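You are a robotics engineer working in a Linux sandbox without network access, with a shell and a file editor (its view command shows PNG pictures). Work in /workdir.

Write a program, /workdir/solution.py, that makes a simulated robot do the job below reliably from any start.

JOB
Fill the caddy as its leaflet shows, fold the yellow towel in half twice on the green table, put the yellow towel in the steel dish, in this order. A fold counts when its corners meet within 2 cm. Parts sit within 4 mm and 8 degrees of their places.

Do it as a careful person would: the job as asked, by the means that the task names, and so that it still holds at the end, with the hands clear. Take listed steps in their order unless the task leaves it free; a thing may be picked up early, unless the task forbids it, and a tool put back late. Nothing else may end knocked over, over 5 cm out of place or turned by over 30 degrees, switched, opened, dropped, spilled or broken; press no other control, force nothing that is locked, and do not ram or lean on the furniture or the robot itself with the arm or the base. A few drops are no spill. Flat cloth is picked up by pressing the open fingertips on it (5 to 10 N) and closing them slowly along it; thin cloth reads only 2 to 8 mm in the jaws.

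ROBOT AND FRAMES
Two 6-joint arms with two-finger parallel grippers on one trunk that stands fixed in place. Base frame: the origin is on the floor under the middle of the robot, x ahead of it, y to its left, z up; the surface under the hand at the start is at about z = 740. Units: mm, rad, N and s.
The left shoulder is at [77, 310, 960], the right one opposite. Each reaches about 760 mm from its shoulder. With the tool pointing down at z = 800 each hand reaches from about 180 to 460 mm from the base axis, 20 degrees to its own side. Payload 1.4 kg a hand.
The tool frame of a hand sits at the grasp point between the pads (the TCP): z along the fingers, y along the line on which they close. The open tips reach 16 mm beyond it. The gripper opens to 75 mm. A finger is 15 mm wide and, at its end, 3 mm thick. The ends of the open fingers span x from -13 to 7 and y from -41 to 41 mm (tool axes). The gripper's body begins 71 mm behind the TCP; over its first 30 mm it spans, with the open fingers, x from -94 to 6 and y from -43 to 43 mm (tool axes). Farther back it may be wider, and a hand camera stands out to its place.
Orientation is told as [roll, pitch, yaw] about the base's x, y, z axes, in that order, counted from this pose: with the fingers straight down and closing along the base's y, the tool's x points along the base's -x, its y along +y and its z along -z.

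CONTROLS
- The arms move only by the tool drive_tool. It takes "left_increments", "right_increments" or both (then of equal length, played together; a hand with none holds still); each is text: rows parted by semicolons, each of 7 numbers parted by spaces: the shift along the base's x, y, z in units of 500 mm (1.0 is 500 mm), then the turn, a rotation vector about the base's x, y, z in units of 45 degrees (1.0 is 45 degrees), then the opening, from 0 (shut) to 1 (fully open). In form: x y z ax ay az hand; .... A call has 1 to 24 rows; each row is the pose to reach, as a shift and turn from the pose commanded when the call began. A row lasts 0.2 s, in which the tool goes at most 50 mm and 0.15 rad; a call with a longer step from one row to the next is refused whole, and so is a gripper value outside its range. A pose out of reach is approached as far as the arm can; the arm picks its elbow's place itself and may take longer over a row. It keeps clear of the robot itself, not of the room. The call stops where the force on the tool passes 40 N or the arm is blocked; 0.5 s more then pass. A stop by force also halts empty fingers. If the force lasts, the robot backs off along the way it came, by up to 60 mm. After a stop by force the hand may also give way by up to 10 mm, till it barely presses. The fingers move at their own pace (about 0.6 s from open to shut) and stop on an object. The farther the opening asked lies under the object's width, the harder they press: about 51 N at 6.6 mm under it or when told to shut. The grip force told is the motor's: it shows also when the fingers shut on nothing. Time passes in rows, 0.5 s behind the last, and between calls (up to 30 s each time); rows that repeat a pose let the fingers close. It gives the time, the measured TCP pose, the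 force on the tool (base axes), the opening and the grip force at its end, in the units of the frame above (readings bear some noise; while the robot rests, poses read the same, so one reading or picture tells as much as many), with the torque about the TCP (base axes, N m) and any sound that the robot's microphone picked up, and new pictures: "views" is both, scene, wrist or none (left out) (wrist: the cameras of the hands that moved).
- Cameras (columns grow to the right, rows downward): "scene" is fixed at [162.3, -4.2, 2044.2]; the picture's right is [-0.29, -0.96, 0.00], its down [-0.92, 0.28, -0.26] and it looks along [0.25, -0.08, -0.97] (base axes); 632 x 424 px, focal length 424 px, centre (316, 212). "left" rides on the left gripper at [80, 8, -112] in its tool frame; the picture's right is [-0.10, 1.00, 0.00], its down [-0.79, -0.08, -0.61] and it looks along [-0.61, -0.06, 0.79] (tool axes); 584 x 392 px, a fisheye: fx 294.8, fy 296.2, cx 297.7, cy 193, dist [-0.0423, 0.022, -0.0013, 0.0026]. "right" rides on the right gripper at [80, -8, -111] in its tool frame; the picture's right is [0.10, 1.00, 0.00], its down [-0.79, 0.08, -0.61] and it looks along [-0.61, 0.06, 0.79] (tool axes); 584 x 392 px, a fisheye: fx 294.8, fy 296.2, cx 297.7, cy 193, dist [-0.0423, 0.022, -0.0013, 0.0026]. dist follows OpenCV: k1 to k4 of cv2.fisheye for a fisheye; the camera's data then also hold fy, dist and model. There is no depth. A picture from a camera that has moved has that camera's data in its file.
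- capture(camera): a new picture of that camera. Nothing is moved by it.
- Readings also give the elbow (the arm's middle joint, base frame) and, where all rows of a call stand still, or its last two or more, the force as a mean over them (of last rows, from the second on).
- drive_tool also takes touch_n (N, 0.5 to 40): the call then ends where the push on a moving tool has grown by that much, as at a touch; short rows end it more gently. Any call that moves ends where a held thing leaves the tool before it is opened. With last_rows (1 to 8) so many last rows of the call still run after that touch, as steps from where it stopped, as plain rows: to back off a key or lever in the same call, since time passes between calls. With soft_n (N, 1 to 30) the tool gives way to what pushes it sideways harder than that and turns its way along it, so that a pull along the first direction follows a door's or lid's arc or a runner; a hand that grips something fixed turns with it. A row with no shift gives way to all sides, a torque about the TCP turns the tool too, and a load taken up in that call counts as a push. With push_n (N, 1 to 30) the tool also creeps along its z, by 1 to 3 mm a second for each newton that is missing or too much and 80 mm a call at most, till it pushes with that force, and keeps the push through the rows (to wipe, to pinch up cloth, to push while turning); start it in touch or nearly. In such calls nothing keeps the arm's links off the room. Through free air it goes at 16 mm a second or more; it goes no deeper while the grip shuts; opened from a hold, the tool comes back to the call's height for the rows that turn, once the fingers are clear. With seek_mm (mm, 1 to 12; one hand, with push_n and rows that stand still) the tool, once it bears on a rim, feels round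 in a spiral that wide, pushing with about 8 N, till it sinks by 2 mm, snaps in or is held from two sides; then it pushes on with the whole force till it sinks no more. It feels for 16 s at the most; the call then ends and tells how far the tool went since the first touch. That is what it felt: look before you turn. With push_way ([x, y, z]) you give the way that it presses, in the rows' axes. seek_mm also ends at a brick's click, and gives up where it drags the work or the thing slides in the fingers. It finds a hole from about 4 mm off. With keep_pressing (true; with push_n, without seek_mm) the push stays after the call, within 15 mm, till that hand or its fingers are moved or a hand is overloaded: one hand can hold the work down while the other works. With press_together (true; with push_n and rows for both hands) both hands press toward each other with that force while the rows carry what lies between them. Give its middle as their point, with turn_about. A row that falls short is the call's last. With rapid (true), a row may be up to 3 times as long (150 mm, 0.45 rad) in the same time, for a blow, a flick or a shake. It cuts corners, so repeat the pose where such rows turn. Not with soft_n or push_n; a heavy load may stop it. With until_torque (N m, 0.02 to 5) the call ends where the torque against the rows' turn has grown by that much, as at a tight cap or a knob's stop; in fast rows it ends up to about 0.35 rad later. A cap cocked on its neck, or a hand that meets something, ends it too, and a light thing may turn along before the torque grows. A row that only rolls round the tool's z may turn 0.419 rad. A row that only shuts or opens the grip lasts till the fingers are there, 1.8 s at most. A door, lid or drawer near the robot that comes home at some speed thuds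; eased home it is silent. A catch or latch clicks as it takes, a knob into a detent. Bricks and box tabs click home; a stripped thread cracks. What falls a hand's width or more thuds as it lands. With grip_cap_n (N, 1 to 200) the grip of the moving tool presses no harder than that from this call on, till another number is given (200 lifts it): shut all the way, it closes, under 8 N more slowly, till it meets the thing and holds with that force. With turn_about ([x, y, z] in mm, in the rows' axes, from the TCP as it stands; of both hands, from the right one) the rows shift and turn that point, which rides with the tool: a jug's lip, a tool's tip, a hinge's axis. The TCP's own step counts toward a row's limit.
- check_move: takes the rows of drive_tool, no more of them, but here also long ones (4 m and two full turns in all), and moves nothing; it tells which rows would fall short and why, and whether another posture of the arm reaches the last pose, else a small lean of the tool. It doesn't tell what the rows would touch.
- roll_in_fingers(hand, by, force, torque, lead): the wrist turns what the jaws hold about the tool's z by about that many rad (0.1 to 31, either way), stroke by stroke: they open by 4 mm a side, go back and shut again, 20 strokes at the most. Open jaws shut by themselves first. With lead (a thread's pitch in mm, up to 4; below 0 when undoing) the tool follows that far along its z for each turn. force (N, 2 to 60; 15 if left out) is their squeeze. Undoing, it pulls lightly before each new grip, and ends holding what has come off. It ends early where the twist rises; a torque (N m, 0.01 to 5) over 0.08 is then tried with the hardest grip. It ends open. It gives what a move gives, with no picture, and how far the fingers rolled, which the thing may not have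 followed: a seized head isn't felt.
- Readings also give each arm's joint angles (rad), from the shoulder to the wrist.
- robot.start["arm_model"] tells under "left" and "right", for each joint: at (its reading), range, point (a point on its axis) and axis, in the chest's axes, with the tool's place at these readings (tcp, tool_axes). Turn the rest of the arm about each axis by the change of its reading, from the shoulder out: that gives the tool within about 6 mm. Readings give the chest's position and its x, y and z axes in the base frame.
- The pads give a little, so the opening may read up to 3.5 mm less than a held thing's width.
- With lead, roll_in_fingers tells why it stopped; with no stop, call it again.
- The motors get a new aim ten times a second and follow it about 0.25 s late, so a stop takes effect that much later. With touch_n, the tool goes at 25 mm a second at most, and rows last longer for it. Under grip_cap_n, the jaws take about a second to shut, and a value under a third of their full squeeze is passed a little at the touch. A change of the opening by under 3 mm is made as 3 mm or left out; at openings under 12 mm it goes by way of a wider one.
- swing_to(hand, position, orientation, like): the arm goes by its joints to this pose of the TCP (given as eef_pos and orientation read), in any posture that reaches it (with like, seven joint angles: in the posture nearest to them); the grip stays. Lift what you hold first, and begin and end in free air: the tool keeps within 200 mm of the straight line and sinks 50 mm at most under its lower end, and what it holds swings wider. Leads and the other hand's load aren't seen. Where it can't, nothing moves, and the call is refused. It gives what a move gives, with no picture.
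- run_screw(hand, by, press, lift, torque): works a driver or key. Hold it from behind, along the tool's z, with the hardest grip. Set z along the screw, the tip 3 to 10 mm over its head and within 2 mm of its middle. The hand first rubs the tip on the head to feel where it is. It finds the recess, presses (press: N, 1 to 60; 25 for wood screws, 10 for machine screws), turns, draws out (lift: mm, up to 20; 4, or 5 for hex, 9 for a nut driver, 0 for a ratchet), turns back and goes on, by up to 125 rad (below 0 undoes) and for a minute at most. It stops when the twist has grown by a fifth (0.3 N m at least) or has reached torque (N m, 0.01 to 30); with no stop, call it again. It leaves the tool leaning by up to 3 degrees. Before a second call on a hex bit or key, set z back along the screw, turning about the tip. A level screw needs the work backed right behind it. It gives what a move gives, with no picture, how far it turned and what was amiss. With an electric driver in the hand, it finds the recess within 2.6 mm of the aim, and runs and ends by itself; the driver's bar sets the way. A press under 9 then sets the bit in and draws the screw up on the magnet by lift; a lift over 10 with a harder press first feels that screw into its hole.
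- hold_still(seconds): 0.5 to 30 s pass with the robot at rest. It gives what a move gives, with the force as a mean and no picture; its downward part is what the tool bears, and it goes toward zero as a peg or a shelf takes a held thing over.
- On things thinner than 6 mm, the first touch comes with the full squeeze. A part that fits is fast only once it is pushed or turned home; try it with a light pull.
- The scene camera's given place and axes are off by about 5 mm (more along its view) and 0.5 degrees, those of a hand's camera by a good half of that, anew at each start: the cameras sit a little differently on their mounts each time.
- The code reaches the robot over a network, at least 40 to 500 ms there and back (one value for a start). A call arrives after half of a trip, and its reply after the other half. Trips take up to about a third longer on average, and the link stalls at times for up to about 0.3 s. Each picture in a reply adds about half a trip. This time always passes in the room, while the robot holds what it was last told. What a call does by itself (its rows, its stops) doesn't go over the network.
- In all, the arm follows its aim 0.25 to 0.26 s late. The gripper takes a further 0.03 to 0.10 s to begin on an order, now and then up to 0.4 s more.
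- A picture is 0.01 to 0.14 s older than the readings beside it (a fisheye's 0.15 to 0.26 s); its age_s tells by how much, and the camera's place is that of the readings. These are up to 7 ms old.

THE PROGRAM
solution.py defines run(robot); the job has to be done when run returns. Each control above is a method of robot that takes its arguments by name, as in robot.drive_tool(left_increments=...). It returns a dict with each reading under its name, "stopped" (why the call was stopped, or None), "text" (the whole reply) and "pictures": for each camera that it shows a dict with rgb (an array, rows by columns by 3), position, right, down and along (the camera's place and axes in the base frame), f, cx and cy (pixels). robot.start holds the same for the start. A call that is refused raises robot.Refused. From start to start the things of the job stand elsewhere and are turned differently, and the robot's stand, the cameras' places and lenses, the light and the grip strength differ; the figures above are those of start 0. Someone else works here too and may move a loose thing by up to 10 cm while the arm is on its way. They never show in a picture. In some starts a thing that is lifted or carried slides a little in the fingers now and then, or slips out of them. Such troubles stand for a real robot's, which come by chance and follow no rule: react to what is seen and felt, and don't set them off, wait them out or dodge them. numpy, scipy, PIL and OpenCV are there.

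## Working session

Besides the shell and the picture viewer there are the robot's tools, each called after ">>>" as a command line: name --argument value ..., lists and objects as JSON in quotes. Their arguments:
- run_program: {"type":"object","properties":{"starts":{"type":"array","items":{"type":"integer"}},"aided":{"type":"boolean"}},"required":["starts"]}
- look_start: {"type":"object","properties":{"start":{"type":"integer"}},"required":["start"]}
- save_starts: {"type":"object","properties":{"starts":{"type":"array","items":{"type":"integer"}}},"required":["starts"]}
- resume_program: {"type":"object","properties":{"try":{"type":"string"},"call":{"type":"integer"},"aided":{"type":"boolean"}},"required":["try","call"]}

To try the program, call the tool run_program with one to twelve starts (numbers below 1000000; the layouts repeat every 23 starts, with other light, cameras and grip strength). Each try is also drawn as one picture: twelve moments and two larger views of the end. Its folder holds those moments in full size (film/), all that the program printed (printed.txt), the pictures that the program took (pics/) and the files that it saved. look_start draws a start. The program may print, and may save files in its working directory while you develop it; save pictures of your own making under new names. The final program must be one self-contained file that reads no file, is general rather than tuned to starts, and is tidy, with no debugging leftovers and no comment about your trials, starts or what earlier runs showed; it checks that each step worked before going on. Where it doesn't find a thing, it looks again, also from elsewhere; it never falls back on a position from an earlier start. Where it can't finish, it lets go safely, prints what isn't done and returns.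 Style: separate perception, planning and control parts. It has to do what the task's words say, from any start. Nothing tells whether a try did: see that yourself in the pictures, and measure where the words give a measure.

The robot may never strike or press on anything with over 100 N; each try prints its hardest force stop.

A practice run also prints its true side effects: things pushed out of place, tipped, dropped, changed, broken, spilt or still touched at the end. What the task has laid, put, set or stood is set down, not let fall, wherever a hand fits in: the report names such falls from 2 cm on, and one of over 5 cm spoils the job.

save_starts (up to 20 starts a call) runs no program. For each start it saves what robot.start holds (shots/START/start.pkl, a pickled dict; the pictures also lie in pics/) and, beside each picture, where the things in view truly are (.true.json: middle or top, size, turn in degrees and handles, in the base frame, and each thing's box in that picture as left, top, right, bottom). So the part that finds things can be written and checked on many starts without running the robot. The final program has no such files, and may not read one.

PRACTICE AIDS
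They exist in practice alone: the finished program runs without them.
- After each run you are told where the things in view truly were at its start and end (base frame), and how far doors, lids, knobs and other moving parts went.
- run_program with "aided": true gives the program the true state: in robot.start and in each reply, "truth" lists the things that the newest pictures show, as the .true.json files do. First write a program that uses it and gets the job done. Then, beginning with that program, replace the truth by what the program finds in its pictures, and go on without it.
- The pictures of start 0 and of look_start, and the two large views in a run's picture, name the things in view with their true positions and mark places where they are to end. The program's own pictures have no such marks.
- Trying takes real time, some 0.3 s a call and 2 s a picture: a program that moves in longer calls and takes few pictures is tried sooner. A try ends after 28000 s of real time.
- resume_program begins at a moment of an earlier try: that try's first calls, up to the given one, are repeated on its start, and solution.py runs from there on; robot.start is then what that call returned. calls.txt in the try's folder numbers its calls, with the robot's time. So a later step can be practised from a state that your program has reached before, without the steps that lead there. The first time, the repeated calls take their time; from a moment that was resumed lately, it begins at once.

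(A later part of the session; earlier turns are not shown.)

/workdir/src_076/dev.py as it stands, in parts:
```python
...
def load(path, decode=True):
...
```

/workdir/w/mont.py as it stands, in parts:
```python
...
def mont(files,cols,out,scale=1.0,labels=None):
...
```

```bash
cd /workdir && grep -n "def caddy_push" -B2 -A 32 src/e_transfer.py; sed -n 1,248p src/h_caddy.py
```

```text
138-        return max(pulls, key=lambda pull: pull[0])[1:] if pulls else None
139-
140:    def caddy_push(self, y):
141-        """The hand that slides the filled caddy farthest toward this y, with its first and last pose; or None.
142-
143-        The open fingers push on an end of the caddy, with their straight edges or, tilted, with their sloping ones.
144-        """
145-        space, caddy = self.space, self.scene.calibration.caddy
146-        need = y - caddy.p[1]
147-        way = caddy.R[:, 0] * np.sign(caddy.R[1, 0] * need)
148-        face = at_height(caddy.p - way * CADDY_HALF[0], TABLE_Z + 11.0)
149-        square = rot_z(math.atan(way[0] / way[1]))
150-        pushes = []
151-        for side, (sign, tilt), off in itertools.product(SIDES, ((-1, 0.0), (-1, -0.15), (1, 0.6), (1, 0.75)), (0.0, 12.0)):
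152-            touch = tip_pose(face - 7.0 * way + (off, 0.0, 0.0), hand_axes(bearing(sign * way), tilt))
153-            first = touch.shifted(-12.0 * way)
154-            room = min(space.clearance(side, pose, FULL_OPENING, ignore=("caddy", "towel", "arm"))
155-                       for pose in (touch, first.shifted(50.0 * UP), first))
156-            if room < 3.0 or not all(space.reaches(side, first.shifted(rise * UP), 0.1) for rise in (0.0, 50.0)):
157-                continue
158-            for share in (1.0, 0.8, 0.6, 0.4, 0.2):
159-                last = Pose(caddy.p + (0.0, share * need, 0.0), square) @ touch.shifted(-caddy.p)
160-                if all(space.reaches(side, pose, 0.1) and space.clearance(
161-                        side, pose, FULL_OPENING, ignore=(*SEATS, "caddy", "towel", "arm")) > 3.0
162-                       for pose in straight(touch, last) + [last.shifted(50.0 * UP - 12.0 * way)]):
163-                    pushes.append((10.0 * share - abs(tilt) + 0.02 * min(room, 15.0) - 0.01 * off, side, first, last))
164-                    break
165-        return max(pushes, key=lambda push: push[0])[1:] if pushes else None
166-
167-    def transfer(self, name, shunned=()):
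168-        """The best way to take the part so that it can be put in its seat, or else be set down somewhere handier."""
169-        picks = [(side, tilt, self.pick(side, name, tilt)) for side, tilt in itertools.product(SIDES, TILTS)]
170-        for finish in (self.place, self.set_down):
171-            transfers = []
172-            for side, tilt, pick in picks:
from g_moves import *  # build: drop

# ======================================================================================
# Control: filling the caddy
# ======================================================================================
HOVER = 12.0


def rocked(hand, pivot, heights, angles):
    """Poses that lift the hand by these heights while it rocks round a point by these angles.

    The rocking keeps every joint sliding, so that friction does not hold the hand off its line.
    """
    about = Pose(pivot, np.eye(3))
    return [Pose(pivot + height * UP, rot(angle * heading(1.3 * k))) @ about.inverse() @ hand
            for k, (height, angle) in enumerate(zip(heights, angles))]


class CaddyWork:
    """Puts the parts into the caddy one by one, watching each from the pick to its seat."""

    def __init__(self, operator):
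        self.operator, self.rig, self.scene, self.space = operator, operator.rig, operator.scene, operator.space
        self.planner = TransferPlanner(self.space)

    def foot(self, side):
        return (self.rig.hand(side) @ self.operator.loads[side].grip).p

    def holds(self, side, name):
        return abs(self.rig.arms[side].width - grip_width(name) + 2.0) < (9.0 if name == "brush" else 5.0)

    def locate(self, name, surveys):
        """Look for a part that is not where it was: round its last place first, then all over the table."""
        scene, last = self.scene, self.scene.things.get(name)
        if last is not None:
            points = last.pose.p + Grid((-90.0, -90.0), (90.0, 90.0), 90.0).points(0.0).reshape(-1, 3)
            views = []
            for side in sorted(SIDES, key=lambda side: np.linalg.norm(self.rig.kinematics[side].base - last.pose.p)):
                try:
                    self.operator.park(other(side))
                    views.append(self.operator.view(side, points, (260.0, 330.0)))
                except Trouble:
                    continue
                if scene.find_part(name, views, scene.free_feet(views, last.pose.p, 170.0)):
                    return
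        for _ in range(surveys):
            self.operator.survey()
            if name not in scene.lost:
                return

    def pick(self, side, name, stop):
        rig, scene, planned = self.rig, self.scene, self.scene.things[name]
        self.operator.park(other(side))
        self.operator.go(side, stop.above, stop.opening)
        view = self.operator.look(side)
        part, share = fit_part([view], scene.things[name], on_level(4.0, 1.0, 0.005), scene.hidden(name, "towel"))
        note('sight', name, share, part.pose.p, planned.pose.p, view.shows_caddy)
        if share < 0.4:
            scene.lost.add(name)
            raise Trouble(f"the {name} is not where it was")
        scene.things[name] = part
        above, goal = (view.slack @ pose.shifted(part.pose.p - planned.pose.p) for pose in (stop.above, stop.pose))
        if np.linalg.norm(part.pose.p - planned.pose.p) > 8.0 or scene.lost or self.space.clearance(
                side, view.slack.inverse() @ goal, stop.opening, ignore=(name, "towel", "bowl", "arm")) < 0.5:
            raise Trouble(f"things have been moved near the {name}")
        if np.linalg.norm((above.p - rig.hand(side).p)[:2]) > 3.0:
            rig.move(side, above)
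        steps = straight(above, goal, 14.0)
        rig.play(side, steps[:-1] + rocked(goal, goal.p, np.linspace(4.0, 0.0, 7), np.linspace(0.03, 0.0, 7)))
        miss = goal.twist_to(rig.hand(side))[:3]
        if np.linalg.norm(miss) > 5.0:
            scene.lost.add(name)
            raise Trouble(f"the fingers have not got round the {name}")
        rig.drive({}, {side: [grip_width(name) + 3.0, grip_width(name) - 3.0, 0.0, 0.0]})
        note('gripped', name, rig.arms[side].width, miss)
        if not self.holds(side, name):
            rig.grip({side: stop.opening}, 2)
            scene.lost.add(name)
            raise Trouble(f"the fingers have missed the {name}")
        grip = rig.hand(side).inverse() @ view.slack @ scene.things.pop(name).pose
        self.operator.loads[side] = Load(name, grip.shifted((0.0, -grip.to_world(GRIPS[name][1] * UP)[1], 0.0)))
        self.measure_grip(side, self.operator.look(side), 0.3)

    def measure_grip(self, side, view, slide=0.6):
        """Measure how the part sits in the fingers, in which it may have slid."""
        load = self.operator.loads[side]
        part = load.solid(view.tool)
        lever = np.eye(6)
        lever[:3, 3:] = -skew(part.pose.p - view.tool.to_world((0.0, 0.0, 8.0)))
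        axes = np.kron(np.eye(2), np.column_stack([np.cross(view.tool.R[:, 1], UP), view.tool.R[:, 1], UP]))
        fits = []
        for scale, handicap in ((1.0, 0.0), (3.0, 0.06), (8.0, 0.1)):
            spread = np.diag(np.square([1.2 * scale, 0.8, slide * scale, 0.008, 0.018 * scale, 1e-4]))
            fitted, share = fit_part([view], part, lever @ axes @ spread @ axes.T @ lever.T, hidden_by([]),
                                     (3.0 * scale, 1.5 * scale + 2.0, 3.0, 2.0))
            note('  grip', scale, share, axes.T @ part.pose.twist_to(fitted.pose) * [1, 1, 1, 57, 57, 57], view.shows_caddy)
            fits.append((share - handicap, fitted))
            if share > 0.8 and scale == 1.0:
                break
        share, fitted = max(fits, key=lambda fit: fit[0])
        if share > 0.3:
            load.grip = view.tool.inverse() @ fitted.pose

    def upright(self, side, foot):
        """The hand's pose, turned as it is now, that holds its part upright with the foot at this point."""
        grip = self.operator.loads[side].grip
        part = self.rig.hand(side) @ grip
        return Pose(foot, rot(np.cross(part.R[:, 2], UP)) @ part.R) @ grip.inverse()

    def check_load(self, side):
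        """Make sure that the part is still in the fingers."""
        load = self.operator.loads[side]
        if not self.holds(side, load.name):
            self.scene.things[load.name] = Solid.standing(load.shape, self.foot(side))
            self.scene.lost.add(load.name)
            self.operator.loads[side] = None
            raise Trouble(f"the {load.name} has slipped out of the fingers")

    def enter(self, side, name, mouth, depth, offset):
        """Lower the part by sight through the mouth of its seat and `depth` farther; tells whether it went in."""
        rig = self.rig
        view = self.operator.look(side, expect_caddy=True)
        self.check_load(side)
        self.measure_grip(side, view)
        middle = view.slack.to_world(at_height(self.scene.seat(name).p, mouth)) + offset
        note('hover', name, self.foot(side) - middle, view.shows_caddy)
        if view.shows_caddy is False:
            self.scene.lost.add("caddy")
        if view.shows_caddy is False or np.linalg.norm((self.foot(side) - middle)[:2]) > 14.0:
            raise Trouble(f"the {name} is not over its seat")
        goal = self.upright(side, middle)
        heights = [HOVER - 2.0, 7.0, *np.linspace(5.0, -3.0, 14), -4.5, -6.0, -min(depth, 7.0) - 1.0]
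        rig.play(side, rocked(goal, middle, heights, [0.02, *np.linspace(0.045, 0.0, 16), 0.0, 0.0]))
        self.scene.calibration.loosen_caddy(1.0)
        sunk = middle[2] - self.foot(side)[2]
        note('enter', name, self.foot(side) - middle, rig.arms[side].force)
        if depth > 7.0 and sunk > 3.0:
            heights = np.linspace(-8.0, -depth - (name != "soap"), 4 + int(depth / 8))
            rig.play(side, rocked(goal, middle, [*heights, heights[-1]], np.linspace(0.02, 0.0, len(heights) + 1)))
            sunk = middle[2] - self.foot(side)[2]
            note('down', name, self.foot(side) - middle, rig.arms[side].force)
        if sunk > depth - (2.5 if depth < 7.0 else 5.0):
            return True
        rig.play(side, rocked(goal, middle, np.linspace(-sunk, HOVER, 7), np.linspace(0.02, 0.0, 7)))
        return False

    def release(self, side, stop, place):
        """Open the fingers with the arm at ease, go up, and see that the part is at its place."""
        rig, scene, name = self.rig, self.scene, self.operator.loads[side].name
        hand = rig.hand(side)
        rig.play(side, [hand] * 3, [stop.opening])
        if stop.shortfall:
            # The soap has left the fingers; narrowed, they cannot take the bowl along from within.
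            rig.grip({side: stop.opening - 12.0}, 2)
        self.operator.loads[side] = None
        scene.things[name] = Solid(SHAPES[name], place)
        above = hand.shifted(stop.above.p - stop.pose.p)
        rig.play(side, straight(hand, above, 12.0) + [above])
        return self.operator.look(side)

    def check_seat(self, name, view, again=True):
        """Whether the view shows the part in its seat; if not, the scene takes it as loose."""
        scene, seated = self.scene, Solid(SHAPES[name], self.scene.seat(name))
        if name == "soap" and scene.shows_soap_in_bowl(view):
            return True
        hidden = scene.hidden(name, "towel", *(("bowl",) if name == "lid" else ()))
        tight = fit_part([view], seated, on_level(1.0, 1.0, 0.02), hidden, (4.0, 2.5, 2.0))
        loose = fit_part([view], seated, on_level(5.0, 8.0, 0.1), hidden, (16.0, 8.0, 4.0, 2.5, 2.0))
        part, share = loose if loose[1] > tight[1] + 0.15 else tight
        miss = np.subtract(*(solid.pose.to_world(solid.shape.height / 2 * UP) for solid in (part, seated)))
        note('seated', name, tight[1], loose[1], miss, tilt_of(part.pose) * 57, view.shows_caddy)
        if share > 0.35 and math.hypot(*miss[:2], max(miss[2], 0.0)) < 3.5 and tilt_of(part.pose) < 0.1:
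            return True
        if again:
            points = seated.pose.to_world([(x, y, 20.0) for x in (-50.0, 50.0) for y in (-50.0, 50.0)])
            return self.check_seat(name, self.operator.view(view.side, points, (220.0, 270.0), expect_caddy=True), False)
        del scene.seated[name]
        scene.things[name] = part
        if share <= 0.35:
            scene.lost.add(name)
        return False

    def put(self, side, name):
        scene, load = self.scene, self.operator.loads[side]
        stop = self.planner.place(side, name, load.grip)
        if stop is None:
            self.set_down(side, name)
            raise Trouble(f"the {name} has to be taken anew")
        seat = scene.seat(name).p[2] + stop.shortfall
        mouth = CADDY_TOP if SEATS[name][0] == name else scene.seat("bowl").p[2] + SHAPES["bowl"].height
        lift = 25.0 if self.foot(side)[2] < CADDY_TOP + 5.0 else 0.0
        note('place', name, stop.shortfall, stop.opening, stop.merit)
        try:
            self.operator.go(side, stop.pose.shifted((mouth + HOVER - seat) * UP), lift=lift)
        finally:
            self.check_load(side)
        offsets = [np.zeros(3)] * 2 + [1.8 * heading(k * math.pi / 2) for k in (0, 2, 1, 3)]
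        if not any(self.enter(side, name, mouth, mouth - seat, offset) for offset in offsets):
            self.set_down(side, name)
            raise Trouble(f"the {name} does not go into its seat")
        scene.seated[name] = seat_in_caddy(name)
        if not self.check_seat(name, self.release(side, stop, scene.seat(name))):
            raise Trouble(f"the {name} does not sit in its seat")

    def set_down(self, side, name):
        """Stand the part on a free spot of the table."""
        load = self.operator.loads[side]
        stop = self.planner.set_down(side, name, load.grip)
        if stop is None:
            raise Trouble(f"there is no place for the {name}")
        self.operator.go(side, stop.pose.shifted(HOVER * UP), lift=20.0 if self.foot(side)[2] < CADDY_TOP else 0.0)
        self.check_load(side)
        view = self.operator.look(side)
        self.measure_grip(side, view)
        spot = view.slack.to_world((stop.pose @ load.grip).p)
        spot[2] = view.slack.to_world(at_height(spot, TABLE_Z))[2]
        goal = self.upright(side, spot)
        self.rig.play(side, rocked(goal, spot, np.linspace(HOVER - 3.0, -2.0, 8), np.linspace(0.02, 0.0, 8)))
        self.release(side, stop, Pose(at_height(self.foot(side), TABLE_Z), np.eye(3)))

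    def pull_caddy(self, side, hand, shift):
        """Take the empty caddy by the wall at its end and slide it along the table."""
        rig, calibration = self.rig, self.scene.calibration
        planned = calibration.caddy
        self.operator.park(other(side))
        self.operator.go(side, hand.shifted(30.0 * UP), 42.0)
        view = self.operator.look(side, expect_caddy=True)
        hand = view.slack @ calibration.caddy @ planned.inverse() @ hand
        if np.linalg.norm((hand.p - rig.hand(side).p)[:2]) > 12.0:
            raise Trouble("the caddy has been moved")
        rig.play(side, rocked(hand, hand.p, np.linspace(26.0, 0.0, 9), np.linspace(0.03, 0.0, 9)))
        rig.grip({side: 0.0}, 4)
        start = rig.hand(side).p
        note('pull', shift, rig.arms[side].width, hand.twist_to(rig.hand(side))[:3])
        if 14.0 < rig.arms[side].width < 27.0:
            rig.move(side, hand.shifted(shift + 1.5 * UP), step=6.0, rest=2)
            calibration.state[calibration.CADDY][:2] += (rig.hand(side).p - start)[:2]
        calibration.loosen_caddy(6.0)
        rig.play(side, [rig.hand(side)] * 3, [42.0])
        self.operator.rise(side, 50.0)
        self.operator.look(side, expect_caddy=True)
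        note('pulled', calibration.state[calibration.CADDY])

    def make_room(self):
        """Slide the caddy out from under the robot's plate, if its holes lie too near that."""
        for _ in range(3):
            pull = self.planner.caddy_pull()
            if pull is None:
```

```bash
cd /workdir && sed -e 's/array//g' -e 's/  */ /g' runs/076_start74/dbg.txt | awk '$1<50' | cut -c1-140; python - <<'EOF'
import sys,glob; sys.path.insert(0,'/workdir/w'); from mont import mont
import cv2,numpy as np
sys.path.insert(0,'/workdir/src'); import dev
L=dev.load('/workdir/runs/076_start74/log.pkl')
ims=[];lab=[]
for n,name,kw,r in L[:60]:
    if n>=21:
        for c,p in r['pictures'].items(): ims.append(p['rgb'][:,:,::-1].copy()); lab.append(f'{n} {c}')
ims=ims[:9]+['/workdir/runs/076_start81/top_414_rect.png','/workdir/runs/076_start77/top_507_rect.png','/workdir/runs/076_start80/top_498_rect.png']; lab=lab[:9]+['81','77','80']
mont(ims,4,'/workdir/w/a.png',scale=.8,labels=lab)
for n,name,kw,r in L[20:60]:
    for t in r.get('truth') or []:
        if t['name']=='lather bowl': print(n,{k:v for k,v in t.items() if k not in('name','box')})
EOF
```

```text
20 == bowl left 7 24.8
24 sight bowl 0.87 [292.4 302.3 740.3] [325.3 258.3 740. ] True
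24 TROUBLE things have been moved near the bowl
25 == bowl right 49 45.3
30 sight bowl 0.79 [289.3 301.1 741.4] [292.4 302.3 740.3] None
33 gripped bowl 57.0 [0.6 0.1 1.1]
35 grip 1.0 0.66 [ 0.4 0. 0.2 -0. 0.4 -0. ] None
35 grip 3.0 0.74 [ 1.1 0.1 0.2 -0. 0.4 -0. ] None
35 grip 8.0 0.61 [ 1. 0. 2.6 0.1 5. -0. ] None
35 place bowl 0.0 69.66 18.0
36 cut stopped in row 10 (right hand): the held thing left the tool; the commanded pose is now the measured one []
36 TROUBLE the bowl has slipped out of the fingers
38 renew right [-1. 0.6 -0. 0.1 0.4 0.2]
39 renewed right [ 0.3 0.3 -0.4 0. 0.2 0.2] None
20 {'centre': [329.0, 259.0, 761.0], 'size': [58.0, 57.0, 42.0], 'yaw': -68.0, 'tilt': 0, 'foot_top_z': [740.0, 782.0]}
21 {'centre': [329.0, 259.0, 761.0], 'size': [58.0, 57.0, 42.0], 'yaw': -68.0, 'tilt': 0, 'foot_top_z': [740.0, 782.0]}
22 {'centre': [296.0, 302.0, 761.0], 'size': [58.0, 57.0, 42.0], 'yaw': -71.0, 'tilt': 0, 'foot_top_z': [740.0, 782.0]}
23 {'centre': [296.0, 302.0, 761.0], 'size': [58.0, 57.0, 42.0], 'yaw': -71.0, 'tilt': 0, 'foot_top_z': [740.0, 782.0]}
24 {'centre': [296.0, 302.0, 761.0], 'size': [58.0, 57.0, 42.0], 'yaw': -71.0, 'tilt': 0, 'foot_top_z': [740.0, 782.0]}
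25 {'centre': [296.0, 302.0, 761.0], 'size': [58.0, 57.0, 42.0], 'yaw': -71.0, 'tilt': 0, 'foot_top_z': [740.0, 782.0]}
26 {'centre': [296.0, 302.0, 761.0], 'size': [58.0, 57.0, 42.0], 'yaw': -71.0, 'tilt': 0, 'foot_top_z': [740.0, 782.0]}
27 {'centre': [296.0, 302.0, 761.0], 'size': [58.0, 57.0, 42.0], 'yaw': -71.0, 'tilt': 0, 'foot_top_z': [740.0, 782.0]}
28 {'centre': [296.0, 302.0, 761.0], 'size': [58.0, 57.0, 42.0], 'yaw': -71.0, 'tilt': 0, 'foot_top_z': [740.0, 782.0]}
29 {'centre': [296.0, 302.0, 761.0], 'size': [58.0, 57.0, 42.0], 'yaw': -71.0, 'tilt': 0, 'foot_top_z': [740.0, 782.0]}
30 {'centre': [296.0, 302.0, 761.0], 'size': [58.0, 57.0, 42.0], 'yaw': -71.0, 'tilt': 0, 'foot_top_z': [740.0, 782.0]}
31 {'centre': [296.0, 302.0, 761.0], 'size': [58.0, 57.0, 42.0], 'yaw': -71.0, 'tilt': 0, 'foot_top_z': [740.0, 782.0]}
32 {'centre': [296.0, 302.0, 761.0], 'size': [58.0, 57.0, 42.0], 'yaw': -71.0, 'tilt': 0, 'foot_top_z': [740.0, 782.0]}
33 {'centre': [295.0, 302.0, 761.0], 'size': [58.0, 57.0, 42.0], 'yaw': -71.0, 'tilt': 0, 'foot_top_z': [740.0, 782.0]}
34 {'centre': [295.0, 302.0, 761.0], 'size': [58.0, 57.0, 42.0], 'yaw': -71.0, 'tilt': 0, 'foot_top_z': [740.0, 782.0]}
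35 {'centre': [295.0, 302.0, 761.0], 'size': [58.0, 57.0, 42.0], 'yaw': -71.0, 'tilt': 0, 'foot_top_z': [740.0, 782.0]}
36 {'centre': [349.0, 178.0, 785.0], 'size': [58.0, 57.0, 42.0], 'yaw': -79.0, 'tilt': 0, 'foot_top_z': [764.0, 806.0]}
37 {'centre': [349.0, 178.0, 785.0], 'size': [58.0, 57.0, 42.0], 'yaw': -79.0, 'tilt': 0, 'foot_top_z': [764.0, 806.0]}
38 {'centre': [349.0, 178.0, 785.0], 'size': [58.0, 57.0, 42.0], 'yaw': -79.0, 'tilt': 0, 'foot_top_z': [764.0, 806.0]}
39 {'centre': [349.0, 178.0, 785.0], 'size': [58.0, 57.0, 42.0], 'yaw': -79.0, 'tilt': 0, 'foot_top_z': [764.0, 806.0]}
40 {'centre': [349.0, 178.0, 785.0], 'size': [58.0, 57.0, 42.0], 'yaw': -79.0, 'tilt': 0, 'foot_top_z': [764.0, 806.0]}
41 {'centre': [349.0, 178.0, 785.0], 'size': [58.0, 57.0, 42.0], 'yaw': -79.0, 'tilt': 0, 'foot_top_z': [764.0, 806.0]}
42 {'centre': [349.0, 178.0, 785.0], 'size': [58.0, 57.0, 42.0], 'yaw': -79.0, 'tilt': 0, 'foot_top_z': [764.0, 806.0]}
43 {'centre': [349.0, 178.0, 785.0], 'size': [58.0, 57.0, 42.0], 'yaw': -79.0, 'tilt': 0, 'foot_top_z': [764.0, 806.0]}
44 {'centre': [349.0, 178.0, 785.0], 'size': [58.0, 57.0, 42.0], 'yaw': -79.0, 'tilt': 0, 'foot_top_z': [764.0, 806.0]}
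45 {'centre': [349.0, 178.0, 785.0], 'size': [58.0, 57.0, 42.0], 'yaw': -79.0, 'tilt': 0, 'foot_top_z': [764.0, 806.0]}
46 {'centre': [349.0, 178.0, 785.0], 'size': [58.0, 57.0, 42.0], 'yaw': -79.0, 'tilt': 0, 'foot_top_z': [764.0, 806.0]}
47 {'centre': [349.0, 178.0, 785.0], 'size': [58.0, 57.0, 42.0], 'yaw': -79.0, 'tilt': 0, 'foot_top_z': [764.0, 806.0]}
48 {'centre': [349.0, 178.0, 785.0], 'size': [58.0, 57.0, 42.0], 'yaw': -79.0, 'tilt': 0, 'foot_top_z': [764.0, 806.0]}
49 {'centre': [349.0, 178.0, 785.0], 'size': [58.0, 57.0, 42.0], 'yaw': -79.0, 'tilt': 0, 'foot_top_z': [764.0, 806.0]}
50 {'centre': [349.0, 178.0, 785.0], 'size': [58.0, 57.0, 42.0], 'yaw': -79.0, 'tilt': 0, 'foot_top_z': [764.0, 806.0]}
51 {'centre': [349.0, 178.0, 785.0], 'size': [58.0, 57.0, 42.0], 'yaw': -79.0, 'tilt': 0, 'foot_top_z': [764.0, 806.0]}
52 {'centre': [349.0, 178.0, 785.0], 'size': [58.0, 57.0, 42.0], 'yaw': -79.0, 'tilt': 0, 'foot_top_z': [764.0, 806.0]}
53 {'centre': [349.0, 178.0, 785.0], 'size': [58.0, 57.0, 42.0], 'yaw': -79.0, 'tilt': 0, 'foot_top_z': [764.0, 806.0]}
54 {'centre': [349.0, 178.0, 785.0], 'size': [58.0, 57.0, 42.0], 'yaw': -79.0, 'tilt': 0, 'foot_top_z': [764.0, 806.0]}
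55 {'centre': [349.0, 178.0, 785.0], 'size': [58.0, 57.0, 42.0], 'yaw': -79.0, 'tilt': 0, 'foot_top_z': [764.0, 806.0]}
56 {'centre': [349.0, 178.0, 785.0], 'size': [58.0, 57.0, 42.0], 'yaw': -79.0, 'tilt': 0, 'foot_top_z': [764.0, 806.0]}
57 {'centre': [349.0, 178.0, 785.0], 'size': [58.0, 57.0, 42.0], 'yaw': -79.0, 'tilt': 0, 'foot_top_z': [764.0, 806.0]}
58 {'centre': [349.0, 178.0, 785.0], 'size': [58.0, 57.0, 42.0], 'yaw': -79.0, 'tilt': 0, 'foot_top_z': [764.0, 806.0]}
59 {'centre': [349.0, 178.0, 785.0], 'size': [58.0, 57.0, 42.0], 'yaw': -79.0, 'tilt': 0, 'foot_top_z': [764.0, 806.0]}
```

View /workdir/w/a.png

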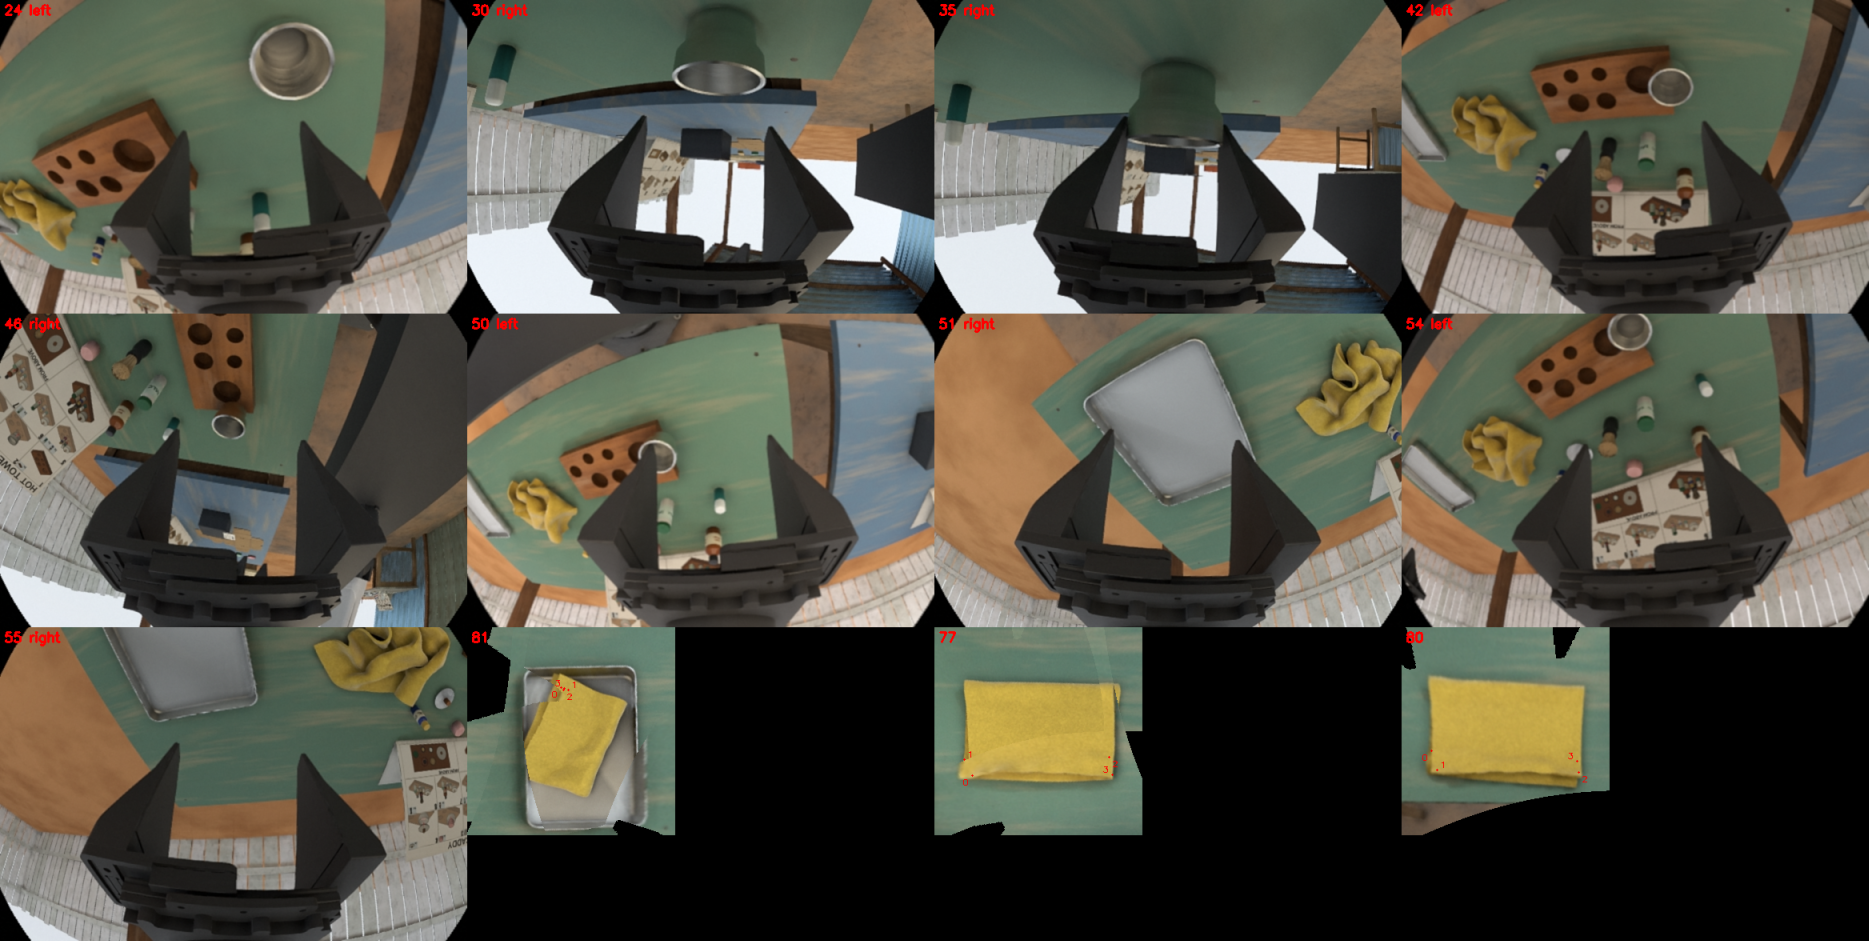

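```bash
cd /workdir && python - <<'EOF'
import re,glob,numpy as np
for d in sorted(glob.glob('runs/076_*')+glob.glob('runs/062_*')):
    site=None; low={}
    for l in open(d+'/dbg.txt'):
        nums=lambda s:[float(x) for x in re.findall(r'-?\d+\.?\d*',s)]
        if ' site ' in l: v=nums(l); site=v[1:]; low={}; hang=''
        if ' hang ' in l: hang=l.split('hang')[1].split('tips')[0].strip()
        m=re.search(r'lower (left|right) \(array\(\[(.*?)\]\), ([\d.]+)',l)
        if m and site and m.group(1) not in low:
            p=np.array(nums(m.group(2)))[:2]-site[:2]; c,s=np.cos(site[3]),np.sin(site[3]); low[m.group(1)]=(round(c*p[0]+s*p[1]),round(-s*p[0]+c*p[1]),float(m.group(3)))
        if ' rect pairs' in l and site and len(low)==2:
            sz=re.findall(r'array\(\[(.*?)\]\)',l)[-1]
            print(d[-7:],low['left'],low['right'],l.split('pairs')[1].split(' 1 (')[0],sz); site=None
EOF
```

```text
start58 (8, 120, 0.4) (53, -152, 0.6)  [319,24,743][-5,-9,18] [358,-249,743][-8,8,8] 195.3, 280.3
start61 (19, 154, 0.5) (-3, -120, 0.5)  [350,84,743][-6,-9,4] [327,-189,743][3,-1,9] 201.1, 280.1
start62 (-3, 160, 0.6) (-34, -112, 0.5)  [298,78,743][15,19,0] [296,-181,744][1,0,12] 200. , 278.6
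start63 (-25, 157, 0.7) (-34, -113, 1.2)  [323,66,743][-32,-4,14] [323,-201,743][-26,-1,24] 182.6, 279.9
start64 (42, 158, 0.4) (-44, -99, 0.5)  [321,88,743][3,-8,6] [285,-187,743][-2,8,10] 200.8, 280.2
start64 (24, 164, 0.6) (-21, -106, 0.5)  [346,85,743][-14,-10,1] [304,-189,743][-9,3,10] 202.1, 281.1
start65 (-29, 136, 0.4) (-4, -139, 0.7)  [278,65,743][2,-8,14] [316,-209,743][1,4,11] 201.1, 277.2
start66 (-22, 161, 0.4) (-21, -111, 0.7)  [298,87,743][0,-10,18] [306,-189,743][-1,6,6] 199.4, 278. 
start66 (-19, 160, 0.5) (-29, -111, 0.5)  [314,88,743][-11,-4,17] [299,-187,743][-1,-1,9] 199.8, 282.6
start67 (-27, 148, 0.4) (-28, -126, 0.5)  [307,79,743][-2,-11,12] [301,-197,743][5,-5,9] 200.6, 283.4
start68 (21, 167, 0.4) (-16, -104, 0.7)  [345,98,743][-3,-12,9] [309,-176,743][4,1,10] 202.4, 281.9
start70 (-40, 141, 0.4) (-45, -130, 0.4)  [280,74,743][-2,-9,13] [277,-200,743][5,-6,12] 199.1, 279.8
start71 (-8, 161, 0.4) (-28, -111, 0.4)  [310,96,743][-8,-15,3] [298,-181,743][2,-3,7] 200.2, 281.2
start71 (-23, 126, 0.5) (-20, -151, 0.3)  [297,61,743][-1,-8,7] [301,-216,743][4,-4,4] 199.5, 285. 
start72 (-10, 100, 0.7) (26, -173, 0.8)  [310,12,743][-2,-16,10] [336,-264,743][-20,5,3] 197., 279.
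start73 (-4, 153, 0.4) (-13, -119, 0.3)  [332,81,746][-8,-12,3] [317,-194,743][1,-3,10] 201.1, 279.2
start73 (-8, 152, 0.4) (-17, -118, 0.4)  [330,83,743][-11,-15,6] [312,-192,745][0,-4,6] 201.8, 279.5
start74 (-16, 135, 0.4) (19, -136, 0.6)  [270,-55,743][7,-9,18] [297,-331,743][3,4,10] 201.2, 280.5
start74 (15, 179, 0.3) (-9, -92, 0.8)  [318,-11,746][7,-12,4] [274,-284,743][-2,1,6] 199.2, 283. 
start74 (-42, 125, 0.9) (-32, -126, 1.6)  [256,-56,743][-2,-6,13] [246,-330,743][-2,1,6] 200.7, 281.9
start75 (-25, 152, 0.4) (-8, -120, 0.4)  [275,79,743][0,-12,6] [306,-193,743][1,1,6] 202.5, 276.2
start75 (3, 141, 0.6) (9, -134, 0.5)  [320,74,743][-8,-13,8] [327,-200,743][-1,-5,13] 199., 282.
start76 (-7, 158, 0.5) (-10, -112, 0.6)  [307,91,743][-5,-16,7] [311,-185,743][2,3,12] 200.3, 281.8
start76 (-31, 138, 1.7) (-35, -126, 1.8)  [287,82,743][-2,-10,7] [277,-194,743][1,-3,10] 201. , 279.2
start77 (-8, 172, 0.5) (-18, -99, 0.7)  [309,107,743][0,-10,18] [305,-167,743][8,0,6] 203.1, 278.2
start77 (-37, 139, 0.6) (-29, -133, 1.4)  [326,75,743][-31,-15,18] [330,-196,743][-33,-6,19] 183.9, 280.9
start79 (-8, 142, 0.5) (19, -132, 0.6)  [309,70,743][-7,-13,1] [339,-206,743][-1,5,12] 201., 280.
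start79 (-2, 137, 0.4) (16, -138, 0.7)  [321,67,743][7,-26,5] [338,-208,743][0,-2,11] 202.3, 279.7
start80 (-37, 148, 1.0) (-54, -128, 1.8)  [332,73,743][-35,-13,22] [313,-200,743][-21,-5,24] 186.6, 285.7
start80 (-22, 145, 0.6) (-4, -131, 0.3)  [312,73,743][-5,-11,10] [330,-203,744][4,-1,8] 202. , 283.5
start81 (-8, 148, 0.4) (-12, -127, 0.5)  [306,53,743][-2,-10,9] [296,-223,743][-1,-3,10] 201.2, 280.8
```

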